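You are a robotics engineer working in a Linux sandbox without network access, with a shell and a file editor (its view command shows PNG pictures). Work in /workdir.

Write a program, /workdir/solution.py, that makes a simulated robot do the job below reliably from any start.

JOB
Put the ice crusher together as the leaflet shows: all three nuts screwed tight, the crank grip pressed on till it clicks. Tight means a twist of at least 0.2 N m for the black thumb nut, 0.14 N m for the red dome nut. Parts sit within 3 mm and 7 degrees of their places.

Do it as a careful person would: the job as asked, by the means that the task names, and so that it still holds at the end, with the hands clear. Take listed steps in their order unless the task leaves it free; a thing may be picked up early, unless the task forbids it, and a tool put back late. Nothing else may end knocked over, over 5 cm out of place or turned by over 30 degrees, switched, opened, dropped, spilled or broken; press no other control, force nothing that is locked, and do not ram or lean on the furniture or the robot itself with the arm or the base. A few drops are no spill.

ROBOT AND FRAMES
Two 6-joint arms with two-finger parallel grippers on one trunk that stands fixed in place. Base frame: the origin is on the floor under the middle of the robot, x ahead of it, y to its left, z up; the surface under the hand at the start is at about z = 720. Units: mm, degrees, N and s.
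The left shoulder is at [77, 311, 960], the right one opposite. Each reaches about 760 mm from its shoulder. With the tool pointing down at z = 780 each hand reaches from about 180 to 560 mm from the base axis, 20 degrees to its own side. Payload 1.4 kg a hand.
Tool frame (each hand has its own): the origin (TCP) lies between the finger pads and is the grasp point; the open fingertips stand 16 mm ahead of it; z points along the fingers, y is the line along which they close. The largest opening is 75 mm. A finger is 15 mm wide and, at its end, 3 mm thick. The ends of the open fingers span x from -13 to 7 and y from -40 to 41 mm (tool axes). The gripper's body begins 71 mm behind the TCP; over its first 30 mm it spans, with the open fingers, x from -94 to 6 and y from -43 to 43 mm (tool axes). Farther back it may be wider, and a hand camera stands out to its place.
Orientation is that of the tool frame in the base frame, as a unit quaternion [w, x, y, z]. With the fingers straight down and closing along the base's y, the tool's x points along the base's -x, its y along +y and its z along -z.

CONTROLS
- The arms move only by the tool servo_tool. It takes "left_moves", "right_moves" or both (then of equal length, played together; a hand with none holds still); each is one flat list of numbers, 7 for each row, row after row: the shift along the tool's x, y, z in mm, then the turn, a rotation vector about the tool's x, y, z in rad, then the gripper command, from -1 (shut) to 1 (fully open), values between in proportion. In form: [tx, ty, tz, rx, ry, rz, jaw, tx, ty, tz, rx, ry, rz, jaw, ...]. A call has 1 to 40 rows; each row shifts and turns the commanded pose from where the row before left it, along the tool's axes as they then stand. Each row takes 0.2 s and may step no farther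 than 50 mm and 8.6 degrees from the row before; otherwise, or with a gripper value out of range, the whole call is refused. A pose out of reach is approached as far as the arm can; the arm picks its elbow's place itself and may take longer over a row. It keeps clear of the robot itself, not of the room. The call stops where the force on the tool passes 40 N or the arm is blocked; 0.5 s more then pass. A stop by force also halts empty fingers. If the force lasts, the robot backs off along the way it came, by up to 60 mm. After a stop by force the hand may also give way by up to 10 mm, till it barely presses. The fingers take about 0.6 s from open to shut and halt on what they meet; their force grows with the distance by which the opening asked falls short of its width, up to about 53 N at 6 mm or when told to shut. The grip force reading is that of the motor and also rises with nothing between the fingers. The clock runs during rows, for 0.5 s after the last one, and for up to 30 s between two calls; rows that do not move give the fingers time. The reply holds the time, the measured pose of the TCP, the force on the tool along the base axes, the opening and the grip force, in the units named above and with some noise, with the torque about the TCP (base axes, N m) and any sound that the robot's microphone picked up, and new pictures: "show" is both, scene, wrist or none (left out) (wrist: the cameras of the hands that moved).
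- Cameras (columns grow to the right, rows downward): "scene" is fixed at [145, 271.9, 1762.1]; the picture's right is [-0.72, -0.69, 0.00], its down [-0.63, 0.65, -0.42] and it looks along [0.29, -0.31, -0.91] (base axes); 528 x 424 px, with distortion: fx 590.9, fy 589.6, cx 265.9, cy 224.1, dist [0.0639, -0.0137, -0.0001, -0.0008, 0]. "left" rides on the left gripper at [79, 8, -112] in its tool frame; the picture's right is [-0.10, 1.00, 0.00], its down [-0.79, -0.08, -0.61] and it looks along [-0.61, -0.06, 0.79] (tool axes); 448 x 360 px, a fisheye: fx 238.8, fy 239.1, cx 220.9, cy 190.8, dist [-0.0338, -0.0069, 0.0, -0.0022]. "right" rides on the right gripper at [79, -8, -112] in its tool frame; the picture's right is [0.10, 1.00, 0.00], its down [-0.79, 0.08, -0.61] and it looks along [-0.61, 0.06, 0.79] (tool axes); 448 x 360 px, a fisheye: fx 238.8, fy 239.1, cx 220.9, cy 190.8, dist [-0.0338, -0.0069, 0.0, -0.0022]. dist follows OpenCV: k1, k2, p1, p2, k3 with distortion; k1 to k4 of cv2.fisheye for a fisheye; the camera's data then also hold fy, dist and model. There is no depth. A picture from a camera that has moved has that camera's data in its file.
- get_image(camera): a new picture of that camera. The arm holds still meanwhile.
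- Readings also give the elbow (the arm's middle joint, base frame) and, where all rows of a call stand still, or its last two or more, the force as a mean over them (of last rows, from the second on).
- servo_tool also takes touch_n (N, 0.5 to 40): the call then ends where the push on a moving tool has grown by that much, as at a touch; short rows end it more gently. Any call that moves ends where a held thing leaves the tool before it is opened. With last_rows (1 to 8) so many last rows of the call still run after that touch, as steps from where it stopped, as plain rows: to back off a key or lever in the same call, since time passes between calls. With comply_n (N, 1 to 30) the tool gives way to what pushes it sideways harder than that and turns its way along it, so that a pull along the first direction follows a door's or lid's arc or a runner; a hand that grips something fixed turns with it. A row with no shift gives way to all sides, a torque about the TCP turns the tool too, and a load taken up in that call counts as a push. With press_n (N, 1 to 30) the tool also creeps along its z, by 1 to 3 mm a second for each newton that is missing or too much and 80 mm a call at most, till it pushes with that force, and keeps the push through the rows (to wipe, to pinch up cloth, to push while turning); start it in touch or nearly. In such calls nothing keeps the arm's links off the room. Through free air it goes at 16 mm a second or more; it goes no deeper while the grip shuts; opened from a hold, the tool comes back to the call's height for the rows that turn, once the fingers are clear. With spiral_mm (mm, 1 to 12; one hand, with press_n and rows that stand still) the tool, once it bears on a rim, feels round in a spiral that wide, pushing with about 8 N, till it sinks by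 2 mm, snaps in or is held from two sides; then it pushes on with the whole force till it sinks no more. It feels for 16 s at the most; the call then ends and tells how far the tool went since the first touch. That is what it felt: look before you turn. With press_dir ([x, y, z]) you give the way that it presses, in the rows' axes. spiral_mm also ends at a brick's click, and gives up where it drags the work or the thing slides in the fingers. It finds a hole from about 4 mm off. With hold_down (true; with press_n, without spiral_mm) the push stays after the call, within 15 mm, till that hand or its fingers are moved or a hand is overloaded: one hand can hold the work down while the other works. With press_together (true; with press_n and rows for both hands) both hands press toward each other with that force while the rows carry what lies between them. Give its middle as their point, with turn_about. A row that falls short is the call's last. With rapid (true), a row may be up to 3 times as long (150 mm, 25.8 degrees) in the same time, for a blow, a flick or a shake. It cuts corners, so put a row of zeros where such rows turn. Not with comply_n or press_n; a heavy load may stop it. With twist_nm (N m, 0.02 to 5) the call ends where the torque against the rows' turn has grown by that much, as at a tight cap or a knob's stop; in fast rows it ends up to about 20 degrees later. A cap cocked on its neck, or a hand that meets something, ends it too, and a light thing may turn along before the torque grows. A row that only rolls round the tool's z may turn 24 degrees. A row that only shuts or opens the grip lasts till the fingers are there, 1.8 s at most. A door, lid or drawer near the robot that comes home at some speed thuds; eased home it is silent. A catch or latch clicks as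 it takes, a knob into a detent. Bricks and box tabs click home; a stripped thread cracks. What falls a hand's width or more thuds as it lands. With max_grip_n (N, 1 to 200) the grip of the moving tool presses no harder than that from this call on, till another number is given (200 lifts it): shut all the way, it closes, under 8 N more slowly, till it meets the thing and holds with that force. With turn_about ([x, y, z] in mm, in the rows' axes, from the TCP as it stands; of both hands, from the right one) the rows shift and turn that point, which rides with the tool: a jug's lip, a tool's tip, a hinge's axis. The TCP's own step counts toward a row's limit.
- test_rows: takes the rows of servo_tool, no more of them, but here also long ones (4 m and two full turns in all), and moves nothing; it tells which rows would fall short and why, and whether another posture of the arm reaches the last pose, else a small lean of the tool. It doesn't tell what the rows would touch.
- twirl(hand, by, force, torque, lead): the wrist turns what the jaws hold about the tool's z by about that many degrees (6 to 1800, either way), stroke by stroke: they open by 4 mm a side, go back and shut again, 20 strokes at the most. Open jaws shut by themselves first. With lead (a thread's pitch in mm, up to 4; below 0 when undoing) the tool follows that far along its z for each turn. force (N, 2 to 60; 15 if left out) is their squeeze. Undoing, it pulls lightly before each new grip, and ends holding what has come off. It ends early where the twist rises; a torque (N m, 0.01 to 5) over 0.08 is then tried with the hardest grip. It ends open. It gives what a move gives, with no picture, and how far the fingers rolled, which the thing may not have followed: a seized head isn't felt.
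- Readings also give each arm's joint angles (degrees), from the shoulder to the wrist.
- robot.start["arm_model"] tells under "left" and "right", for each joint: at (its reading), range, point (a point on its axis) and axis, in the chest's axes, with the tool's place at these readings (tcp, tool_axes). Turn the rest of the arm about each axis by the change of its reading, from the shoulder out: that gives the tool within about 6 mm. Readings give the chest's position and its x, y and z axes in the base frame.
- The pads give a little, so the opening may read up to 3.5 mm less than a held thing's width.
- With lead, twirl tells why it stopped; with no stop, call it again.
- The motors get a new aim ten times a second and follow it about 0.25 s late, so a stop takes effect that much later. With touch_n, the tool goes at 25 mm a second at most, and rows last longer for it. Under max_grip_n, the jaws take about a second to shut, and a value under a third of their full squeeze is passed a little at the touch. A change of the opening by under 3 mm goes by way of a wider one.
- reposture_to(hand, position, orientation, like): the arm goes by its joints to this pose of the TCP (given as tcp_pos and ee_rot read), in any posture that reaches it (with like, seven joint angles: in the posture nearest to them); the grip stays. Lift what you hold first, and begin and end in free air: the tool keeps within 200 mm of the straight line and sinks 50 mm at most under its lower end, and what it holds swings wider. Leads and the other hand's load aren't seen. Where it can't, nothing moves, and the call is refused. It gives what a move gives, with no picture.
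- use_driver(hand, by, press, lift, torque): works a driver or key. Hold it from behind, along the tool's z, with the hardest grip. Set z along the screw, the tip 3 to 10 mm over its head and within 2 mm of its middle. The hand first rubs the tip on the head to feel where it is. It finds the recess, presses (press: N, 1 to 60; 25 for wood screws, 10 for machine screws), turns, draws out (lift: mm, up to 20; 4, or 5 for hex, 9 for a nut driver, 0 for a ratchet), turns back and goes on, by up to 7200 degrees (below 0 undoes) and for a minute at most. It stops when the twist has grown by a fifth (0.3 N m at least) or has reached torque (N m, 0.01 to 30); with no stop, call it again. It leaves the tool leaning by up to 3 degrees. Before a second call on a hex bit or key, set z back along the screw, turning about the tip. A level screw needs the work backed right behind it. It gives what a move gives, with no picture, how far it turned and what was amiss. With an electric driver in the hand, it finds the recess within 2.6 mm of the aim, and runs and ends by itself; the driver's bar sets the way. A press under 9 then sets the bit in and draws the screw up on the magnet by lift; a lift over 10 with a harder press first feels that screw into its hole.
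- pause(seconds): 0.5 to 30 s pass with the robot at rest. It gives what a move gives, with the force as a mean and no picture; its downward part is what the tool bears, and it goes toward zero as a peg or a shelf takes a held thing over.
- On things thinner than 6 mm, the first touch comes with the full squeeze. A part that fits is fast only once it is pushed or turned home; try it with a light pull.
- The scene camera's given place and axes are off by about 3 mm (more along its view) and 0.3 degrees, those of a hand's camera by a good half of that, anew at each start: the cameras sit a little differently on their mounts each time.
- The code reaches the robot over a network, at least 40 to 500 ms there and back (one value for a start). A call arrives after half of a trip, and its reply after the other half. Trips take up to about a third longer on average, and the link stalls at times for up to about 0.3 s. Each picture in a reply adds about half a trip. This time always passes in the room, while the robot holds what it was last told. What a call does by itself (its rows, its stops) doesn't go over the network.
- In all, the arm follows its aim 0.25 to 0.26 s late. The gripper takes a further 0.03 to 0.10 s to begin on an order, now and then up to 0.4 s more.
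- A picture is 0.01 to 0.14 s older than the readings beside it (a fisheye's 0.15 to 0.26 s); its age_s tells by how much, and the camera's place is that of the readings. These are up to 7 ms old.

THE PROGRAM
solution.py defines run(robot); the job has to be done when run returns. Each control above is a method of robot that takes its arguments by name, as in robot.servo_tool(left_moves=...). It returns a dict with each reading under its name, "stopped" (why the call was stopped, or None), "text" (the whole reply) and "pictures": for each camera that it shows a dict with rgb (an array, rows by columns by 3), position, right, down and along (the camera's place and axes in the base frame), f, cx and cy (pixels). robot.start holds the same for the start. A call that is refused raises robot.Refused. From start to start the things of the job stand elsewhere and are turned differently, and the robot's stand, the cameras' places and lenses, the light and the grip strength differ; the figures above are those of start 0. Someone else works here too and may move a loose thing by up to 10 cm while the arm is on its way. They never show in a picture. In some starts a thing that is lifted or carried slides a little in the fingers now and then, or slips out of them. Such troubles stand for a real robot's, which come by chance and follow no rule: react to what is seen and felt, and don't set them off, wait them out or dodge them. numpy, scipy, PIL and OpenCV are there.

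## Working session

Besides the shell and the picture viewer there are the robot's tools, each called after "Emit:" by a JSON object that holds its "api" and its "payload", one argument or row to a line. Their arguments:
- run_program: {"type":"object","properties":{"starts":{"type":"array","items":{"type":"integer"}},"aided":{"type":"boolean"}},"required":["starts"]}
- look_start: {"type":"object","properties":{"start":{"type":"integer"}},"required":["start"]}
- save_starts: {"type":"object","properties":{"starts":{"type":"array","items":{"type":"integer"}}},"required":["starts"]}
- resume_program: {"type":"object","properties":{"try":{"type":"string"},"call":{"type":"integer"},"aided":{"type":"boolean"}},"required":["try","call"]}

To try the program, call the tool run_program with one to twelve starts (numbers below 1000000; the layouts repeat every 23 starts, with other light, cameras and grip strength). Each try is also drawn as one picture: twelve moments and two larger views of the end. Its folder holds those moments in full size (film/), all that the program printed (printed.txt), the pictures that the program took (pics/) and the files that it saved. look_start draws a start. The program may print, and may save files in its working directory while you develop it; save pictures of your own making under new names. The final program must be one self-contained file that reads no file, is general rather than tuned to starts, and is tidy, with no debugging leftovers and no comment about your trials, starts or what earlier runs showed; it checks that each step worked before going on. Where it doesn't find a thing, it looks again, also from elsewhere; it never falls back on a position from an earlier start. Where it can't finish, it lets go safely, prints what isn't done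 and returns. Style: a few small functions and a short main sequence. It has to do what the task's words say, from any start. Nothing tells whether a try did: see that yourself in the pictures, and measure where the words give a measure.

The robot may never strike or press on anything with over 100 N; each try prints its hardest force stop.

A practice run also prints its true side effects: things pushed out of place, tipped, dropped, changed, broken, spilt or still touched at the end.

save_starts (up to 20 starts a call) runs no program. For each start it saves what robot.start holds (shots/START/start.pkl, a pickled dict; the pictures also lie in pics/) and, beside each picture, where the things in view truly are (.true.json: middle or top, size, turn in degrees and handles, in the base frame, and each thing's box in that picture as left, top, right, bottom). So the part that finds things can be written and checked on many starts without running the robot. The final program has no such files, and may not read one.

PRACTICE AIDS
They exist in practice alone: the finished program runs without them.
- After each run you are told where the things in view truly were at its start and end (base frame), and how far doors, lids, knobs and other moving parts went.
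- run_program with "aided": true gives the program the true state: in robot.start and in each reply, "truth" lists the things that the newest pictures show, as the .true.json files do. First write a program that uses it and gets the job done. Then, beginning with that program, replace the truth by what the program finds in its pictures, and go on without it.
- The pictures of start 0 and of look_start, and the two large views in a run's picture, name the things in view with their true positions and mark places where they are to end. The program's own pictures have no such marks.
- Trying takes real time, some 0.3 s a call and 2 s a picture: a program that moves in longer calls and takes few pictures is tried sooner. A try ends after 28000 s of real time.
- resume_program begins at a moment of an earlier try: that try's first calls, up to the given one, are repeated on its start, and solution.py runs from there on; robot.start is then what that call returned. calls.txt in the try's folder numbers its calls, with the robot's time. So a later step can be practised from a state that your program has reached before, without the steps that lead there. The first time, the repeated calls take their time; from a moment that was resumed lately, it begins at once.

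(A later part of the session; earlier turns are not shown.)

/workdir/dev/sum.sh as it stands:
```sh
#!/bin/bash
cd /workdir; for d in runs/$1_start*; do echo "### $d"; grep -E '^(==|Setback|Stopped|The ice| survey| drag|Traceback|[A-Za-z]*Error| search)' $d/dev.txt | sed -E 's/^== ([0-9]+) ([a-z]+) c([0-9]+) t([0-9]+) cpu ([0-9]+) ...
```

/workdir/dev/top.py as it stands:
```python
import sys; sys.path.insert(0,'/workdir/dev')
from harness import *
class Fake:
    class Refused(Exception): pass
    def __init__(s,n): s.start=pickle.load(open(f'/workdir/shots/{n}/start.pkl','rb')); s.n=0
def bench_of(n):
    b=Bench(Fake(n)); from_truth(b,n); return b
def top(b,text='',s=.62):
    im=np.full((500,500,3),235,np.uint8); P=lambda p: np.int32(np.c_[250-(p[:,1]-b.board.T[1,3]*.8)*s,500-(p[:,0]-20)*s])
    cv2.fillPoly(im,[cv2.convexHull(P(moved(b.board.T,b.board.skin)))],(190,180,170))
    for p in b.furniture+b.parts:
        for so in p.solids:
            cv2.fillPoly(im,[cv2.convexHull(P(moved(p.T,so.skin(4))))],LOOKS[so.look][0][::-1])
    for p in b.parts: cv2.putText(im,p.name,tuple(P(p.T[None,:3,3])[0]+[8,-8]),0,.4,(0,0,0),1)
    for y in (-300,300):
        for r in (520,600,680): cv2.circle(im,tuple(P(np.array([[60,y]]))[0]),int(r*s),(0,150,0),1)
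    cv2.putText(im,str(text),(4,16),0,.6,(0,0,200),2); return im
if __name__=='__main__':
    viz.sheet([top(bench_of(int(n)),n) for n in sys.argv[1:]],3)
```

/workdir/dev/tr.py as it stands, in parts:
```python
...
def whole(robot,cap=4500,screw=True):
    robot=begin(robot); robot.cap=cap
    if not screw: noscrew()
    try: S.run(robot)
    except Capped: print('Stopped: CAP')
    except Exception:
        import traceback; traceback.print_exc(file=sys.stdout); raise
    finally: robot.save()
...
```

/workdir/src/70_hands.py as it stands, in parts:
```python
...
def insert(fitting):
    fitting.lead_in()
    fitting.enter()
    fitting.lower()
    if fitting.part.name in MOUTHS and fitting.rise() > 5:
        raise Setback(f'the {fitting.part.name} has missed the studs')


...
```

```bash
cd /workdir && cat > solution.py <<'E'
import sys; sys.path.insert(0,'/workdir/dev')
from tr import *
def run(robot): whole(robot,3400,True)
E
sed -n 1,30p dev/plan.py; df -h /workdir | tail -1
```

```text
"""offline run of the planner over layouts"""
import sys; sys.path.insert(0,'/workdir/dev')
from top import *
def f1(v): return '['+' '.join('%.0f'%x for x in np.ravel(v))+']'
def fake_take(b,arm,p,G):
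    print(' %s:%s%.0f J3 %.0f'%(p.name,arm.side[0],180-tilt_of(G),arm.model.joints_for(p.T@G)[2]),end=''); p.put(inv(G),arm.hand,FLAT); arm.load=p
def fake_down(b,arm,T):
    p=arm.load; arm.hand.put(T); b.lay(p,settled(p,p.T)); arm.load=None; print(' DOWN',f1(p.T[:3,3]),'tilt %.0f'%tilt_of(p.T),end='')
def fake_drag(b,st,berth):
    a,G,T=choose_pull(b,st,berth); print(' DRAG',f1(st.T[:2,3]),'>',f1(T[:2,3]),'%.0f'%heading(T[:2,0]),a.side[0],round(180-tilt_of(G)),'z%.0f'%G[2,3],a.model.joints_for(st.T@G).round(),end=''); st.put(T,None,FLAT)
def fake_rake(b,p):
    plan=choose_rake(b,p)
    if not plan: raise Setback('no hand can take '+p.name)
    a,T,s=plan; print(' RAKE',p.name,a.side[0],a.model.joints_for(shift(*summit(p))@T).round(),end=''); b.lay(p,shift(*s*.8)@p.T)
S.take,S.set_down,S.drag,S.rake=fake_take,fake_down,fake_drag,fake_rake
def go(n,spin_=0):
    b=bench_of(n); t0=time.process_time(); print('==',n,end='')
    for p in b.parts:
        if p.name not in WINGED: p.put(pose(p.T[:3,3],b.board.T[:3,:3]),None,FLAT)
    for t in truth_of(n):
        if t['tilt']>45:
            p=min(b.parts,key=lambda p:np.linalg.norm(p.T[:2,3]-t['centre'][:2])); b.lay(p,shift(*t['centre'])@spin(2,spin_ or {4:177,14:-66}.get(n,0))@spin(1,t['tilt'])@shift(z=-7.5))
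    for name,x in STEPS:
        seat=Body('seat',local=shift(x,0,KINDS[name].seat),parent=b.part(KINDS[name].base))
        p=min((p for p in b.parts if p.name==name and p.parent is None),key=lambda p:np.linalg.norm(p.T-seat.T))
        try:
            if name=='cup': S.prepare(b)
            turns=(0,180) if name in('housing','hopper','crank') else TURNS
            arm,goal=S.fetch(b,p,[pose(seat.T[:3,3],b.part('stand').T[:3,:3])@spin(2,a) for a in turns])
            print('/%.0f'%arm.model.joints_for(raised(goal,KINDS[name].entry)@inv(p.local))[2],end=''); arm.load=None
/dev/vda        252G  2.5G   79G   3% /
```

Emit:
{"api": "run_program", "payload": {
  "starts": [23,24,27,28,31,32,34,35,37,38,39,45],
  "aided": true
}}

```text
start 23: the program ran to its end; ended at 2112 s after 936 calls; force stops 0; side effects: none; picture: runs/035_start23/film.png
truly, at the start (base frame, mm): crusher stand middle [482.0, 14.0, 803.0], turned -90.0 degrees; steel catch cup middle [540.0, 184.0, 763.0], turned 3.0 degrees; red mill housing middle [467.0, 259.0, 792.0], turned 0.0 degrees; brass bush middle [618.0, 175.0, 726.0], turned -36.0 degrees; toothed ring middle [326.0, 73.0, 748.0], turned 4.0 degrees; toothed rotor middle [596.0, 11.0, 769.0], turned -100.0 degrees; white hopper middle [467.0, -231.0, 754.0], turned 0.0 degrees; blue hopper lid middle [347.0, -151.0, 741.0], turned 180.0 degrees; crank arm middle [263.0, -52.0, 738.0], turned 124.0 degrees; black thumb nut middle [333.0, -17.0, 736.0], turned -151.0 degrees; black thumb nut middle [427.0, 160.0, 736.0], turned 49.0 degrees; red dome nut middle [236.0, -173.0, 730.0], turned 64.0 degrees; black crank grip middle [587.0, 120.0, 737.0], turned -174.0 degrees; crusher parts board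 middle [422.0, 14.0, 724.0], turned -90.0 degrees; teal t-shirt middle [490.0, 478.0, 734.0]
truly, at the end (base frame, mm): crusher stand middle [482.0, 13.0, 803.0], turned -90.0 degrees; steel catch cup middle [483.0, 13.0, 779.0], turned 4.0 degrees; red mill housing middle [481.0, 14.0, 882.0], turned -90.0 degrees; toothed rotor middle [482.0, 14.0, 886.0], turned -36.0 degrees; white hopper middle [483.0, 12.0, 878.0], turned 90.0 degrees; blue hopper lid middle [481.0, 13.0, 909.0], turned -151.0 degrees; crank arm middle [482.0, 45.0, 935.0], turned 89.0 degrees; black thumb nut middle [482.0, -65.0, 872.0], turned 106.0 degrees; black thumb nut middle [482.0, 91.0, 872.0], turned 4.0 degrees; red dome nut middle [481.0, 14.0, 946.0], turned 129.0 degrees; black crank grip middle [482.0, 78.0, 950.0], turned -167.0 degrees; folded teal t-shirt middle [402.0, -485.0, 749.0], turned 1.0 degrees; folded teal t-shirt middle [397.0, -467.0, 729.0], turned -1.0 degrees; teal t-shirt middle [490.0, 478.0, 734.0]

start 24: the program ran to its end; ended at 2044 s after 950 calls; force stops 0; side effects: none; picture: runs/035_start24/film.png
truly, at the start (base frame, mm): crusher stand middle [482.0, -36.0, 803.0], turned -90.0 degrees; steel catch cup middle [333.0, 194.0, 763.0], turned 16.0 degrees; red mill housing middle [467.0, 209.0, 792.0], turned 0.0 degrees; brass bush middle [472.0, 149.0, 735.0], turned 129.0 degrees; toothed ring middle [287.0, 351.0, 739.0], turned 69.0 degrees; toothed rotor middle [529.0, 115.0, 778.0], turned 99.0 degrees; white hopper middle [467.0, -281.0, 754.0], turned 0.0 degrees; blue hopper lid middle [300.0, -187.0, 741.0], turned 19.0 degrees; crank arm middle [278.0, -45.0, 740.0], turned 154.0 degrees;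 black thumb nut middle [606.0, -154.0, 728.0], turned -31.0 degrees; black thumb nut middle [611.0, -36.0, 728.0], turned 95.0 degrees; red dome nut middle [391.0, -105.0, 739.0], turned -17.0 degrees; black crank grip middle [407.0, 42.0, 746.0], turned -128.0 degrees; crusher parts board middle [422.0, -36.0, 724.0], turned -90.0 degrees; folded teal t-shirt middle [402.0, -535.0, 749.0], turned 1.0 degrees; folded teal t-shirt middle [397.0, -517.0, 729.0], turned -1.0 degrees
truly, at the end (base frame, mm): crusher stand middle [482.0, -37.0, 803.0], turned -90.0 degrees; steel catch cup middle [481.0, -36.0, 779.0], turned -29.0 degrees; red mill housing middle [482.0, -37.0, 882.0], turned -90.0 degrees; toothed rotor middle [482.0, -38.0, 886.0], turned 84.0 degrees; white hopper middle [482.0, -37.0, 878.0], turned 90.0 degrees; blue hopper lid middle [482.0, -38.0, 909.0], turned 48.0 degrees; crank arm middle [484.0, -7.0, 935.0], turned 85.0 degrees; black thumb nut middle [482.0, -115.0, 872.0], turned -47.0 degrees; black thumb nut middle [482.0, 41.0, 872.0], turned 95.0 degrees; red dome nut middle [482.0, -37.0, 946.0], turned -17.0 degrees; black crank grip middle [487.0, 26.0, 950.0], turned -148.0 degrees; folded teal t-shirt middle [402.0, -535.0, 749.0], turned 1.0 degrees; folded teal t-shirt middle [397.0, -517.0, 729.0], turned -1.0 degrees; teal t-shirt middle [490.0, 428.0, 734.0]

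start 27: the program ran to its end; ended at 2404 s after 1006 calls; force stops 0; side effects: none; picture: runs/035_start27/film.png
truly, at the start (base frame, mm): crusher stand middle [501.0, 22.0, 803.0], turned -113.0 degrees; steel catch cup middle [283.0, 193.0, 763.0], turned -95.0 degrees; red mill housing middle [417.0, 259.0, 792.0], turned 0.0 degrees; brass bush middle [572.0, 176.0, 726.0], turned 69.0 degrees; toothed ring middle [203.0, 279.0, 745.0], turned 139.0 degrees; toothed rotor middle [467.0, 169.0, 778.0], turned 180.0 degrees; white hopper middle [417.0, -231.0, 754.0], turned 0.0 degrees; blue hopper lid middle [340.0, -95.0, 741.0], turned 1.0 degrees; crank arm middle [360.0, 84.0, 740.0], turned 117.0 degrees; black thumb nut middle [187.0, -95.0, 728.0], turned -169.0 degrees; black thumb nut middle [208.0, 43.0, 732.0], turned 89.0 degrees; red dome nut middle [189.0, -228.0, 730.0], turned 129.0 degrees; black crank grip middle [203.0, 119.0, 737.0], turned 75.0 degrees; crusher parts board middle [372.0, 14.0, 724.0], turned -90.0 degrees; teal t-shirt middle [440.0, 478.0, 734.0]; folded teal t-shirt middle [352.0, -485.0, 749.0], turned 1.0 degrees
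truly, at the end (base frame, mm): crusher stand middle [434.0, 58.0, 803.0], turned -88.0 degrees; steel catch cup middle [435.0, 58.0, 779.0], turned -78.0 degrees; red mill housing middle [434.0, 58.0, 882.0], turned -88.0 degrees; white hopper middle [434.0, 59.0, 878.0], turned 92.0 degrees; blue hopper lid middle [433.0, 58.0, 909.0], turned 17.0 degrees; crank arm middle [430.0, 89.0, 935.0], turned 96.0 degrees; black thumb nut middle [437.0, -20.0, 872.0], turned 16.0 degrees; black thumb nut middle [431.0, 136.0, 872.0], turned -73.0 degrees; red dome nut middle [434.0, 58.0, 946.0], turned -117.0 degrees; black crank grip middle [427.0, 122.0, 950.0], turned -41.0 degrees; folded teal t-shirt middle [352.0, -485.0, 749.0], turned 1.0 degrees; folded teal t-shirt middle [347.0, -467.0, 729.0], turned -1.0 degrees; teal t-shirt middle [440.0, 478.0, 734.0]

start 28: the program ran to its end; ended at 2335 s after 1005 calls; force stops 0; side effects: none; picture: runs/035_start28/film.png
truly, at the start (base frame, mm): crusher stand middle [482.0, 14.0, 803.0], turned -90.0 degrees; steel catch cup middle [597.0, 96.0, 758.0], turned 79.0 degrees; red mill housing middle [467.0, 259.0, 792.0], turned 0.0 degrees; brass bush middle [333.0, -64.0, 735.0], turned 111.0 degrees; toothed ring middle [247.0, 221.0, 744.0], turned 2.0 degrees; toothed rotor middle [401.0, 181.0, 778.0], turned -98.0 degrees; white hopper middle [467.0, -231.0, 754.0], turned 0.0 degrees; blue hopper lid middle [347.0, -151.0, 741.0], turned 180.0 degrees; crank arm middle [301.0, -24.0, 740.0], turned -176.0 degrees; black thumb nut middle [609.0, 175.0, 728.0], turned 76.0 degrees; black thumb nut middle [235.0, -118.0, 727.0], turned -122.0 degrees; red dome nut middle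 [252.0, -209.0, 730.0], turned 78.0 degrees; black crank grip middle [309.0, 87.0, 746.0], turned -108.0 degrees; crusher parts board middle [422.0, 14.0, 724.0], turned -90.0 degrees; folded teal t-shirt middle [402.0, -485.0, 749.0], turned 1.0 degrees; folded teal t-shirt middle [397.0, -467.0, 729.0], turned -1.0 degrees
truly, at the end (base frame, mm): crusher stand middle [484.0, 12.0, 803.0], turned -90.0 degrees; steel catch cup middle [484.0, 12.0, 779.0], turned 79.0 degrees; red mill housing middle [483.0, 12.0, 882.0], turned -90.0 degrees; toothed rotor middle [483.0, 12.0, 886.0], turned -97.0 degrees; white hopper middle [484.0, 12.0, 878.0], turned 89.0 degrees; blue hopper lid middle [482.0, 12.0, 909.0], turned -151.0 degrees; crank arm middle [481.0, -19.0, 935.0], turned -92.0 degrees; black thumb nut middle [484.0, 90.0, 872.0], turned 30.0 degrees; black thumb nut middle [484.0, -66.0, 872.0], turned -20.0 degrees; red dome nut middle [483.0, 12.0, 946.0], turned -177.0 degrees; black crank grip middle [480.0, -52.0, 950.0], turned -124.0 degrees; folded teal t-shirt middle [402.0, -485.0, 749.0], turned 1.0 degrees; folded teal t-shirt middle [397.0, -467.0, 729.0], turned -1.0 degrees; teal t-shirt middle [490.0, 478.0, 734.0]

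start 31: the program ran to its end; ended at 3289 s after 1458 calls; force stops 0; side effects: none; picture: runs/035_start31/film.png
truly, at the start (base frame, mm): crusher stand middle [428.0, -124.0, 803.0], turned 49.0 degrees; steel catch cup middle [427.0, 130.0, 763.0], turned -144.0 degrees; red mill housing middle [590.0, -24.0, 792.0], turned 132.0 degrees; brass bush middle [393.0, 200.0, 726.0], turned 131.0 degrees; toothed ring middle [466.0, 247.0, 745.0], turned 82.0 degrees; toothed rotor middle [274.0, 15.0, 778.0], turned -156.0 degrees; white hopper middle [238.0, -281.0, 754.0], turned -45.0 degrees; blue hopper lid middle [210.0, -140.0, 741.0], turned 135.0 degrees; crank arm middle [349.0, -28.0, 740.0], turned 118.0 degrees; black thumb nut middle [360.0, -383.0, 728.0], turned -109.0 degrees; black thumb nut middle [173.0, -20.0, 728.0], turned 146.0 degrees; red dome nut middle [426.0, -258.0, 735.0], turned -160.0 degrees; black crank grip middle [568.0, -158.0, 737.0], turned 100.0 degrees; crusher parts board middle [379.0, -76.0, 724.0], turned -135.0 degrees; leaflet middle [607.0, -341.0, 853.0], turned -136.0 degrees; teal t-shirt middle [254.0, -655.0, 733.0]
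truly, at the end (base frame, mm): crusher stand middle [430.0, -123.0, 803.0], turned 49.0 degrees; steel catch cup middle [430.0, -122.0, 779.0], turned -155.0 degrees; red mill housing middle [430.0, -122.0, 882.0], turned 49.0 degrees; toothed rotor middle [430.0, -122.0, 886.0], turned 176.0 degrees; white hopper middle [429.0, -122.0, 878.0], turned 49.0 degrees; blue hopper lid middle [429.0, -121.0, 909.0], turned -129.0 degrees; crank arm middle [449.0, -98.0, 935.0], turned 51.0 degrees; black thumb nut middle [379.0, -182.0, 872.0], turned -135.0 degrees; black thumb nut middle [481.0, -64.0, 872.0], turned -148.0 degrees; red dome nut middle [430.0, -122.0, 946.0], turned -107.0 degrees; black crank grip middle [470.0, -72.0, 950.0], turned 107.0 degrees; teal t-shirt middle [254.0, -655.0, 733.0]; folded teal t-shirt middle [12.0, -415.0, 749.0], turned -44.0 degrees; folded teal t-shirt middle [21.0, -399.0, 729.0], turned -46.0 degrees

start 32: the program ran to its end; ended at 2195 s after 926 calls; force stops 0; side effects: none; picture: runs/035_start32/film.png
truly, at the start (base frame, mm): crusher stand middle [482.0, -36.0, 803.0], turned -90.0 degrees; steel catch cup middle [397.0, 124.0, 763.0], turned 180.0 degrees; red mill housing middle [467.0, 209.0, 792.0], turned 0.0 degrees; brass bush middle [399.0, -15.0, 735.0], turned -8.0 degrees; toothed ring middle [314.0, 204.0, 748.0], turned 180.0 degrees; toothed rotor middle [346.0, 127.0, 778.0], turned 69.0 degrees; white hopper middle [467.0, -281.0, 754.0], turned 0.0 degrees; blue hopper lid middle [318.0, -121.0, 741.0], turned 22.0 degrees; crank arm middle [314.0, 18.0, 740.0], turned -100.0 degrees; black thumb nut middle [591.0, -107.0, 728.0], turned 34.0 degrees;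 black thumb nut middle [236.0, 39.0, 728.0], turned -57.0 degrees; red dome nut middle [276.0, -228.0, 739.0], turned -28.0 degrees; black crank grip middle [241.0, 210.0, 737.0], turned -147.0 degrees; crusher parts board middle [422.0, -36.0, 724.0], turned -90.0 degrees; folded teal t-shirt middle [402.0, -535.0, 749.0], turned 1.0 degrees; teal t-shirt middle [490.0, 428.0, 734.0]
truly, at the end (base frame, mm): crusher stand middle [482.0, -36.0, 803.0], turned -90.0 degrees; steel catch cup middle [482.0, -36.0, 779.0], turned 149.0 degrees; red mill housing middle [481.0, -37.0, 882.0], turned -90.0 degrees; toothed rotor middle [481.0, -37.0, 886.0], turned 84.0 degrees; white hopper middle [481.0, -36.0, 878.0], turned 90.0 degrees; blue hopper lid middle [480.0, -37.0, 909.0], turned 36.0 degrees; crank arm middle [479.0, -67.0, 935.0], turned -94.0 degrees; black thumb nut middle [482.0, 42.0, 872.0], turned 47.0 degrees; black thumb nut middle [481.0, -114.0, 872.0], turned -144.0 degrees; red dome nut middle [481.0, -37.0, 946.0], turned 5.0 degrees; black crank grip middle [477.0, -101.0, 950.0], turned 163.0 degrees; folded teal t-shirt middle [402.0, -535.0, 749.0], turned 1.0 degrees; folded teal t-shirt middle [397.0, -517.0, 729.0], turned -1.0 degrees; teal t-shirt middle [490.0, 428.0, 734.0]

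start 34: the program ran to its end; ended at 2277 s after 1115 calls; force stops 0; side effects: none; picture: runs/035_start34/film.png
truly, at the start (base frame, mm): crusher stand middle [582.0, 14.0, 803.0], turned -90.0 degrees; steel catch cup middle [497.0, 174.0, 763.0], turned 180.0 degrees; red mill housing middle [567.0, 259.0, 792.0], turned 0.0 degrees; brass bush middle [722.0, 97.0, 726.0], turned 147.0 degrees; toothed ring middle [384.0, 258.0, 748.0], turned 61.0 degrees; toothed rotor middle [489.0, 25.0, 778.0], turned -39.0 degrees; white hopper middle [567.0, -231.0, 754.0], turned 0.0 degrees; blue hopper lid middle [434.0, -152.0, 741.0], turned 0.0 degrees; crank arm middle [415.0, 118.0, 740.0], turned 91.0 degrees; black thumb nut middle [352.0, -27.0, 728.0], turned -140.0 degrees; black thumb nut middle [730.0, 51.0, 728.0], turned -86.0 degrees; red dome nut middle [412.0, -246.0, 739.0], turned 180.0 degrees; black crank grip middle [336.0, -96.0, 737.0], turned 138.0 degrees; crusher parts board middle [522.0, 14.0, 724.0], turned -90.0 degrees; folded teal t-shirt middle [502.0, -485.0, 749.0], turned 1.0 degrees; folded teal t-shirt middle [497.0, -468.0, 729.0], turned -1.0 degrees
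truly, at the end (base frame, mm): crusher stand middle [504.0, 21.0, 803.0], turned -106.0 degrees; steel catch cup middle [503.0, 20.0, 779.0], turned 165.0 degrees; red mill housing middle [503.0, 21.0, 882.0], turned -106.0 degrees; toothed rotor middle [503.0, 22.0, 886.0], turned -39.0 degrees; white hopper middle [503.0, 22.0, 878.0], turned 74.0 degrees; blue hopper lid middle [503.0, 22.0, 909.0], turned 14.0 degrees; crank arm middle [511.0, 52.0, 935.0], turned 76.0 degrees; black thumb nut middle [525.0, 96.0, 872.0], turned -171.0 degrees; black thumb nut middle [482.0, -55.0, 872.0], turned -70.0 degrees; red dome nut middle [503.0, 21.0, 946.0], turned -143.0 degrees; black crank grip middle [519.0, 84.0, 950.0], turned 144.0 degrees; folded teal t-shirt middle [502.0, -485.0, 749.0], turned 1.0 degrees; folded teal t-shirt middle [497.0, -468.0, 729.0], turned -1.0 degrees; teal t-shirt middle [590.0, 478.0, 734.0]

start 35: the program ran to its end; ended at 2090 s after 970 calls; force stops 0; side effects: none; picture: runs/035_start35/film.png
truly, at the start (base frame, mm): crusher stand middle [482.0, -36.0, 803.0], turned -90.0 degrees; steel catch cup middle [427.0, 132.0, 763.0], turned -92.0 degrees; red mill housing middle [467.0, 209.0, 792.0], turned 0.0 degrees; brass bush middle [246.0, -191.0, 726.0], turned -43.0 degrees; toothed ring middle [303.0, 174.0, 748.0], turned 20.0 degrees; toothed rotor middle [606.0, 20.0, 769.0], turned -176.0 degrees; white hopper middle [467.0, -281.0, 754.0], turned 0.0 degrees; blue hopper lid middle [363.0, -110.0, 741.0], turned 10.0 degrees; crank arm middle [339.0, 16.0, 740.0], turned 165.0 degrees; black thumb nut middle [320.0, -201.0, 736.0], turned -135.0 degrees; black thumb nut middle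 [617.0, -105.0, 728.0], turned -19.0 degrees; red dome nut middle [243.0, -37.0, 730.0], turned -144.0 degrees; black crank grip middle [276.0, -127.0, 746.0], turned 153.0 degrees; teal t-shirt middle [490.0, 428.0, 734.0]; crusher parts board middle [422.0, -36.0, 724.0], turned -90.0 degrees; folded teal t-shirt middle [402.0, -535.0, 749.0], turned 1.0 degrees
truly, at the end (base frame, mm): crusher stand middle [482.0, -37.0, 803.0], turned -90.0 degrees; steel catch cup middle [482.0, -36.0, 779.0], turned -116.0 degrees; red mill housing middle [481.0, -37.0, 882.0], turned -90.0 degrees; white hopper middle [481.0, -37.0, 878.0], turned 90.0 degrees; blue hopper lid middle [481.0, -37.0, 909.0], turned 11.0 degrees; crank arm middle [482.0, -6.0, 935.0], turned 89.0 degrees; black thumb nut middle [482.0, -115.0, 872.0], turned -163.0 degrees; black thumb nut middle [483.0, 41.0, 872.0], turned -66.0 degrees; red dome nut middle [482.0, -37.0, 946.0], turned -84.0 degrees; black crank grip middle [482.0, 27.0, 950.0], turned 164.0 degrees; folded teal t-shirt middle [402.0, -535.0, 749.0], turned 1.0 degrees; folded teal t-shirt middle [397.0, -517.0, 729.0], turned -1.0 degrees; teal t-shirt middle [490.0, 428.0, 734.0]

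start 37: the program ran to its end; ended at 2068 s after 959 calls; force stops 1, the hardest at 40 N; side effects: none; picture: runs/035_start37/film.png
truly, at the start (base frame, mm): crusher stand middle [482.0, 14.0, 803.0], turned -90.0 degrees; steel catch cup middle [452.0, 179.0, 763.0], turned 85.0 degrees; red mill housing middle [467.0, 259.0, 792.0], turned 0.0 degrees; brass bush middle [443.0, -144.0, 735.0], turned -153.0 degrees; toothed ring middle [333.0, 212.0, 748.0], turned 161.0 degrees; toothed rotor middle [591.0, 100.0, 769.0], turned 40.0 degrees; white hopper middle [467.0, -231.0, 754.0], turned 0.0 degrees; blue hopper lid middle [347.0, -151.0, 741.0], turned 180.0 degrees; crank arm middle [311.0, 116.0, 740.0], turned 50.0 degrees; black thumb nut middle [589.0, -13.0, 732.0], turned -85.0 degrees; black thumb nut middle [378.0, -22.0, 736.0], turned -2.0 degrees; red dome nut middle [298.0, -212.0, 739.0], turned -148.0 degrees; black crank grip middle [545.0, -103.0, 746.0], turned 123.0 degrees; teal t-shirt middle [490.0, 478.0, 734.0]; crusher parts board middle [422.0, 14.0, 724.0], turned -90.0 degrees; folded teal t-shirt middle [402.0, -485.0, 749.0], turned 1.0 degrees
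truly, at the end (base frame, mm): crusher stand middle [482.0, 13.0, 803.0], turned -90.0 degrees; steel catch cup middle [482.0, 14.0, 779.0], turned 85.0 degrees; red mill housing middle [481.0, 14.0, 882.0], turned -90.0 degrees; white hopper middle [481.0, 14.0, 878.0], turned 90.0 degrees; blue hopper lid middle [480.0, 14.0, 909.0], turned -149.0 degrees; crank arm middle [480.0, 45.0, 935.0], turned 92.0 degrees; black thumb nut middle [482.0, 91.0, 872.0], turned 32.0 degrees; black thumb nut middle [481.0, -65.0, 872.0], turned -43.0 degrees; red dome nut middle [481.0, 14.0, 946.0], turned -118.0 degrees; black crank grip middle [479.0, 78.0, 950.0], turned 62.0 degrees; folded teal t-shirt middle [402.0, -485.0, 749.0], turned 1.0 degrees; folded teal t-shirt middle [397.0, -467.0, 729.0], turned -1.0 degrees; teal t-shirt middle [490.0, 478.0, 734.0]

start 38: the program ran to its end; ended at 2203 s after 1102 calls; force stops 0; side effects: none; picture: runs/035_start38/film.png
truly, at the start (base frame, mm): crusher stand middle [637.0, 32.0, 803.0], turned 140.0 degrees; steel catch cup middle [497.0, 174.0, 763.0], turned 180.0 degrees; red mill housing middle [567.0, 259.0, 792.0], turned 0.0 degrees; brass bush middle [347.0, 227.0, 726.0], turned -29.0 degrees; toothed ring middle [414.0, 254.0, 748.0], turned 180.0 degrees; toothed rotor middle [400.0, 386.0, 769.0], turned -74.0 degrees; white hopper middle [567.0, -231.0, 754.0], turned 0.0 degrees; blue hopper lid middle [447.0, -151.0, 741.0], turned 180.0 degrees; crank arm middle [447.0, 44.0, 740.0], turned 172.0 degrees; black thumb nut middle [705.0, -251.0, 728.0], turned 84.0 degrees; black thumb nut middle [381.0, -56.0, 736.0], turned 95.0 degrees; red dome nut middle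 [605.0, -141.0, 739.0], turned 134.0 degrees; black crank grip middle [330.0, 116.0, 737.0], turned -124.0 degrees; crusher parts board middle [522.0, 14.0, 724.0], turned -90.0 degrees; folded teal t-shirt middle [502.0, -485.0, 749.0], turned 1.0 degrees; folded teal t-shirt middle [497.0, -468.0, 729.0], turned -1.0 degrees
truly, at the end (base frame, mm): crusher stand middle [488.0, 7.0, 803.0], turned 87.0 degrees; steel catch cup middle [489.0, 7.0, 779.0], turned -178.0 degrees; red mill housing middle [488.0, 7.0, 882.0], turned -93.0 degrees; toothed rotor middle [488.0, 7.0, 886.0], turned -121.0 degrees; white hopper middle [488.0, 7.0, 878.0], turned 86.0 degrees; blue hopper lid middle [488.0, 8.0, 909.0], turned -169.0 degrees; crank arm middle [402.0, 13.0, 740.0], turned 105.0 degrees; black thumb nut middle [493.0, 85.0, 872.0], turned 53.0 degrees; black thumb nut middle [484.0, -71.0, 872.0], turned 72.0 degrees; red dome nut middle [604.0, -141.0, 739.0], turned 134.0 degrees; folded teal t-shirt middle [502.0, -485.0, 749.0], turned 1.0 degrees; folded teal t-shirt middle [497.0, -468.0, 729.0], turned -1.0 degrees; teal t-shirt middle [590.0, 478.0, 734.0]

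start 39: the program ran to its end; ended at 2424 s after 1039 calls; force stops 0; side effects: none; picture: runs/035_start39/film.png
truly, at the start (base frame, mm): crusher stand middle [482.0, 14.0, 803.0], turned -90.0 degrees; steel catch cup middle [381.0, 160.0, 763.0], turned 87.0 degrees; red mill housing middle [467.0, 259.0, 792.0], turned 0.0 degrees; brass bush middle [286.0, -51.0, 735.0], turned 26.0 degrees; toothed ring middle [287.0, 39.0, 748.0], turned -133.0 degrees; toothed rotor middle [612.0, 84.0, 769.0], turned 147.0 degrees; white hopper middle [467.0, -231.0, 754.0], turned 0.0 degrees; blue hopper lid middle [347.0, -151.0, 741.0], turned 180.0 degrees; crank arm middle [591.0, -41.0, 734.0], turned -77.0 degrees; black thumb nut middle [488.0, 190.0, 736.0], turned -2.0 degrees; black thumb nut middle [538.0, -104.0, 736.0], turned -95.0 degrees; red dome nut middle [401.0, -13.0, 739.0], turned 100.0 degrees; black crank grip middle [280.0, -191.0, 746.0], turned 45.0 degrees; crusher parts board middle [422.0, 14.0, 724.0], turned -90.0 degrees; folded teal t-shirt middle [402.0, -485.0, 749.0], turned 1.0 degrees; folded teal t-shirt middle [397.0, -467.0, 729.0], turned -1.0 degrees
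truly, at the end (base frame, mm): crusher stand middle [483.0, 15.0, 803.0], turned -90.0 degrees; steel catch cup middle [483.0, 15.0, 779.0], turned 102.0 degrees; red mill housing middle [482.0, 14.0, 882.0], turned -90.0 degrees; toothed rotor middle [483.0, 14.0, 886.0], turned 147.0 degrees; white hopper middle [483.0, 14.0, 878.0], turned 90.0 degrees; blue hopper lid middle [482.0, 14.0, 909.0], turned -149.0 degrees; crank arm middle [482.0, -16.0, 935.0], turned -92.0 degrees; black thumb nut middle [483.0, 93.0, 872.0], turned -45.0 degrees; black thumb nut middle [483.0, -63.0, 872.0], turned 113.0 degrees; red dome nut middle [482.0, 14.0, 946.0], turned 129.0 degrees; black crank grip middle [481.0, -49.0, 950.0], turned 79.0 degrees; folded teal t-shirt middle [402.0, -485.0, 749.0], turned 1.0 degrees; folded teal t-shirt middle [397.0, -467.0, 729.0], turned -1.0 degrees; teal t-shirt middle [490.0, 478.0, 734.0]

start 45: the program ran to its end; ended at 2139 s after 1004 calls; force stops 0; side effects: none; picture: runs/035_start45/film.png
truly, at the start (base frame, mm): crusher stand middle [482.0, 14.0, 803.0], turned -90.0 degrees; steel catch cup middle [254.0, 48.0, 759.0], turned 116.0 degrees; red mill housing middle [363.0, 206.0, 792.0], turned 0.0 degrees; brass bush middle [438.0, -112.0, 735.0], turned 23.0 degrees; toothed ring middle [268.0, 306.0, 745.0], turned -14.0 degrees; toothed rotor middle [346.0, 282.0, 778.0], turned 33.0 degrees; white hopper middle [467.0, -231.0, 754.0], turned 0.0 degrees; blue hopper lid middle [356.0, -88.0, 741.0], turned -170.0 degrees; crank arm middle [591.0, -88.0, 736.0], turned 69.0 degrees; black thumb nut middle [600.0, -3.0, 728.0], turned -76.0 degrees; black thumb nut middle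 [620.0, 67.0, 728.0], turned 20.0 degrees; red dome nut middle [247.0, -86.0, 730.0], turned 35.0 degrees; black crank grip middle [274.0, 127.0, 746.0], turned 128.0 degrees; crusher parts board middle [422.0, 14.0, 724.0], turned -90.0 degrees; folded teal t-shirt middle [402.0, -485.0, 749.0], turned 1.0 degrees; folded teal t-shirt middle [397.0, -467.0, 729.0], turned -1.0 degrees
truly, at the end (base frame, mm): crusher stand middle [482.0, 13.0, 803.0], turned -90.0 degrees; steel catch cup middle [483.0, 13.0, 779.0], turned -5.0 degrees; red mill housing middle [481.0, 13.0, 882.0], turned -90.0 degrees; toothed rotor middle [481.0, 13.0, 886.0], turned 28.0 degrees; white hopper middle [481.0, 13.0, 878.0], turned 90.0 degrees; blue hopper lid middle [481.0, 13.0, 909.0], turned -139.0 degrees; crank arm middle [483.0, 43.0, 935.0], turned 88.0 degrees; black thumb nut middle [481.0, -65.0, 872.0], turned -119.0 degrees; black thumb nut middle [482.0, 91.0, 872.0], turned -8.0 degrees; red dome nut middle [481.0, 13.0, 946.0], turned 126.0 degrees; black crank grip middle [484.0, 77.0, 950.0], turned 90.0 degrees; folded teal t-shirt middle [402.0, -485.0, 749.0], turned 1.0 degrees; folded teal t-shirt middle [397.0, -467.0, 729.0], turned -1.0 degrees; teal t-shirt middle [490.0, 478.0, 734.0]
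```

```bash
cd /workdir && dev/sum.sh 035 1700 | sed -E 's/ survey c[0-9]+ t[0-9]+ [^[]*\[/ [/; s/ c[0-9]+ t([0-9]+)\]/ \1]/g'
```

```text
### runs/035_start23
 search bush c36 t64  [0 cup 132] [1 housing 201] [2 bush 256] [3 ring 300] [4 rotor 353] [5 hopper 419] [6 nut 478] [7 nut 890] [8 lid 1287] [9 crank 1370] [10 dome 1495] [11 grip 1919] The ice crusher is put together. 

### runs/035_start24
 [0 cup 96] [1 housing 148] [2 bush 221] [3 ring 289] [4 rotor 352] [5 hopper 409] [6 nut 462] [7 nut 903] [8 lid 1264] [9 crank 1339] [10 dome 1446] [11 grip 1852] The ice crusher is put together. 

### runs/035_start27
 [0 cup 116]  drag c82 t183 [500.0 20.2] 68 to [430.8 61.6] 90  drag c102 t224 [475.0 42.9] 85 to [430.8 61.6] 90  drag c122 t263 [447.1 65.1] 102 to [430.8 61.6] 90 [1 housing 368] [2 bush 425] [3 ring 477] [4 rotor 568] [5 hopper 636] [6 nut 705] [7 nut 1170] [8 lid 1626] Setback: the lid is not where it should be.  search lid c687 t1662 [9 crank 1758] [10 dome 1859] [11 grip 2295] The ice crusher is put together. 

### runs/035_start28
 [0 cup 111] [1 housing 188] [2 bush 247] [3 ring 291] [4 rotor 364] [5 hopper 432] [6 nut 502] [7 nut 926] [8 lid 1456] [9 crank 1536] [10 dome 1640] [11 grip 2215] The ice crusher is put together. 

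### runs/035_start31
 [0 cup 104] Setback: the fingers missed the nut.  search nut c56 t152  search cup c94 t234 Setback: the fingers missed the nut.  search nut c121 t312  search cup c137 t351 [1 housing 441] [2 bush 508] [3 ring 580] [4 rotor 644] [5 hopper 821] Setback: the hopper has missed the studs.  search hopper c427 t958 [6 nut 1068] Setback: the nut does not go on.  search nut c659 t1453 [7 nut 1909] [8 lid 2257] [9 crank 2338] [10 dome 2576] [11 grip 3173] The ice crusher is put together. 

### runs/035_start32
 [0 cup 105] [1 housing 170] [2 bush 232] [3 ring 301] [4 rotor 352] Setback: the rotor is not where it should be.  search rotor c175 t379 Setback: the rotor is not where it should be.  search rotor c198 t431 [5 hopper 528] [6 nut 590] [7 nut 1021] [8 lid 1388] [9 crank 1470] [10 dome 1609] [11 grip 2054] The ice crusher is put together. 

### runs/035_start34
 [0 cup 106]  drag c67 t138 [578.6 12.2] -91 to [487.6 11.3] -111  drag c88 t172 [549.7 0.4] -109 to [487.6 11.3] -111  drag c104 t198 [524.0 -3.4] -124 to [487.6 11.3] -111  search nut c136 t272 [1 housing 387] [2 bush 440] [3 ring 490] [4 rotor 544] [5 hopper 592] [6 nut 649] [7 nut 1042] [8 lid 1512] [9 crank 1569] [10 dome 1759] [11 grip 2176] The ice crusher is put together. 

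### runs/035_start35
 [0 cup 94] Setback: the cup has slipped out.  search cup c60 t132 [1 housing 239] [2 bush 294] [3 ring 360] [4 rotor 431] [5 hopper 492] [6 nut 563] [7 nut 994] [8 lid 1390] [9 crank 1461] [10 dome 1555] [11 grip 1974] The ice crusher is put together. 

### runs/035_start37
 [0 cup 108] [1 housing 166] [2 bush 219] [3 ring 261] [4 rotor 328] [5 hopper 403] [6 nut 471] Setback: the nut is not where it should be.  search nut c259 t517 [7 nut 1017] [8 lid 1378] [9 crank 1440] [10 dome 1538] [11 grip 1962] The ice crusher is put together. 

### runs/035_start38
 [0 cup 95]  drag c65 t132 [634.5 33.0] -41 to [489.8 13.0] -90  drag c84 t163 [593.2 54.8] 151 to [489.8 13.0] -90  drag c107 t204 [568.5 31.9] -50 to [489.8 13.0] -90  drag c126 t233 [544.0 12.7] -69 to [489.8 13.0] -90  drag c142 t261 [517.2 1.6] -89 to [489.8 13.0] -90  drag c158 t289 [497.6 -4.5] -101 to [489.8 13.0] -90 Setback: the cup has slipped out.  search cup c188 t349 [1 housing 415] [2 bush 477] [3 ring 552] [4 rotor 598] Setback: the rotor is not where it should be.  search rotor c334 t615 [5 hopper 687] [6 nut 737] Setback: the nut is not where it should be.  search nut c431 t792 [7 nut 1234] [8 lid 1668] [9 crank 1730] Setback: no hand can take the crank.  search crank c891 t1760 Setback: no hand can take the crank.  search crank c917 t1813 Setback: no hand can take the crank.  search crank c945 t1873 Setback: no hand can take the crank.  search crank c969 t1920 Setback: no hand can take the crank.  search crank c997 t1983 Setback: no hand can take the crank.  search crank c1027 t2046 Setback: no hand can take the crank.  search crank c1051 t2093 Setback: no hand can take the crank.  search crank c1075 t2141 Setback: no hand can take the crank. Stopped: the crank could not be fitted.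 Not done: crank, dome, grip. 

### runs/035_start39
 [0 cup 108] [1 housing 174] [2 bush 232] [3 ring 282] [4 rotor 352] [5 hopper 410] [6 nut 486] [7 nut 894] [8 lid 1414] [9 crank 1495] Setback: the fingers missed the crank.  search crank c659 t1546 [10 dome 1728] [11 grip 2304] The ice crusher is put together. 

### runs/035_start45
 [0 cup 101] [1 housing 173] [2 bush 243] [3 ring 299] [4 rotor 358] [5 hopper 427] [6 nut 482] [7 nut 883] [8 lid 1334] [9 crank 1419] [10 dome 1526] [11 grip 1959] The ice crusher is put together. 
```

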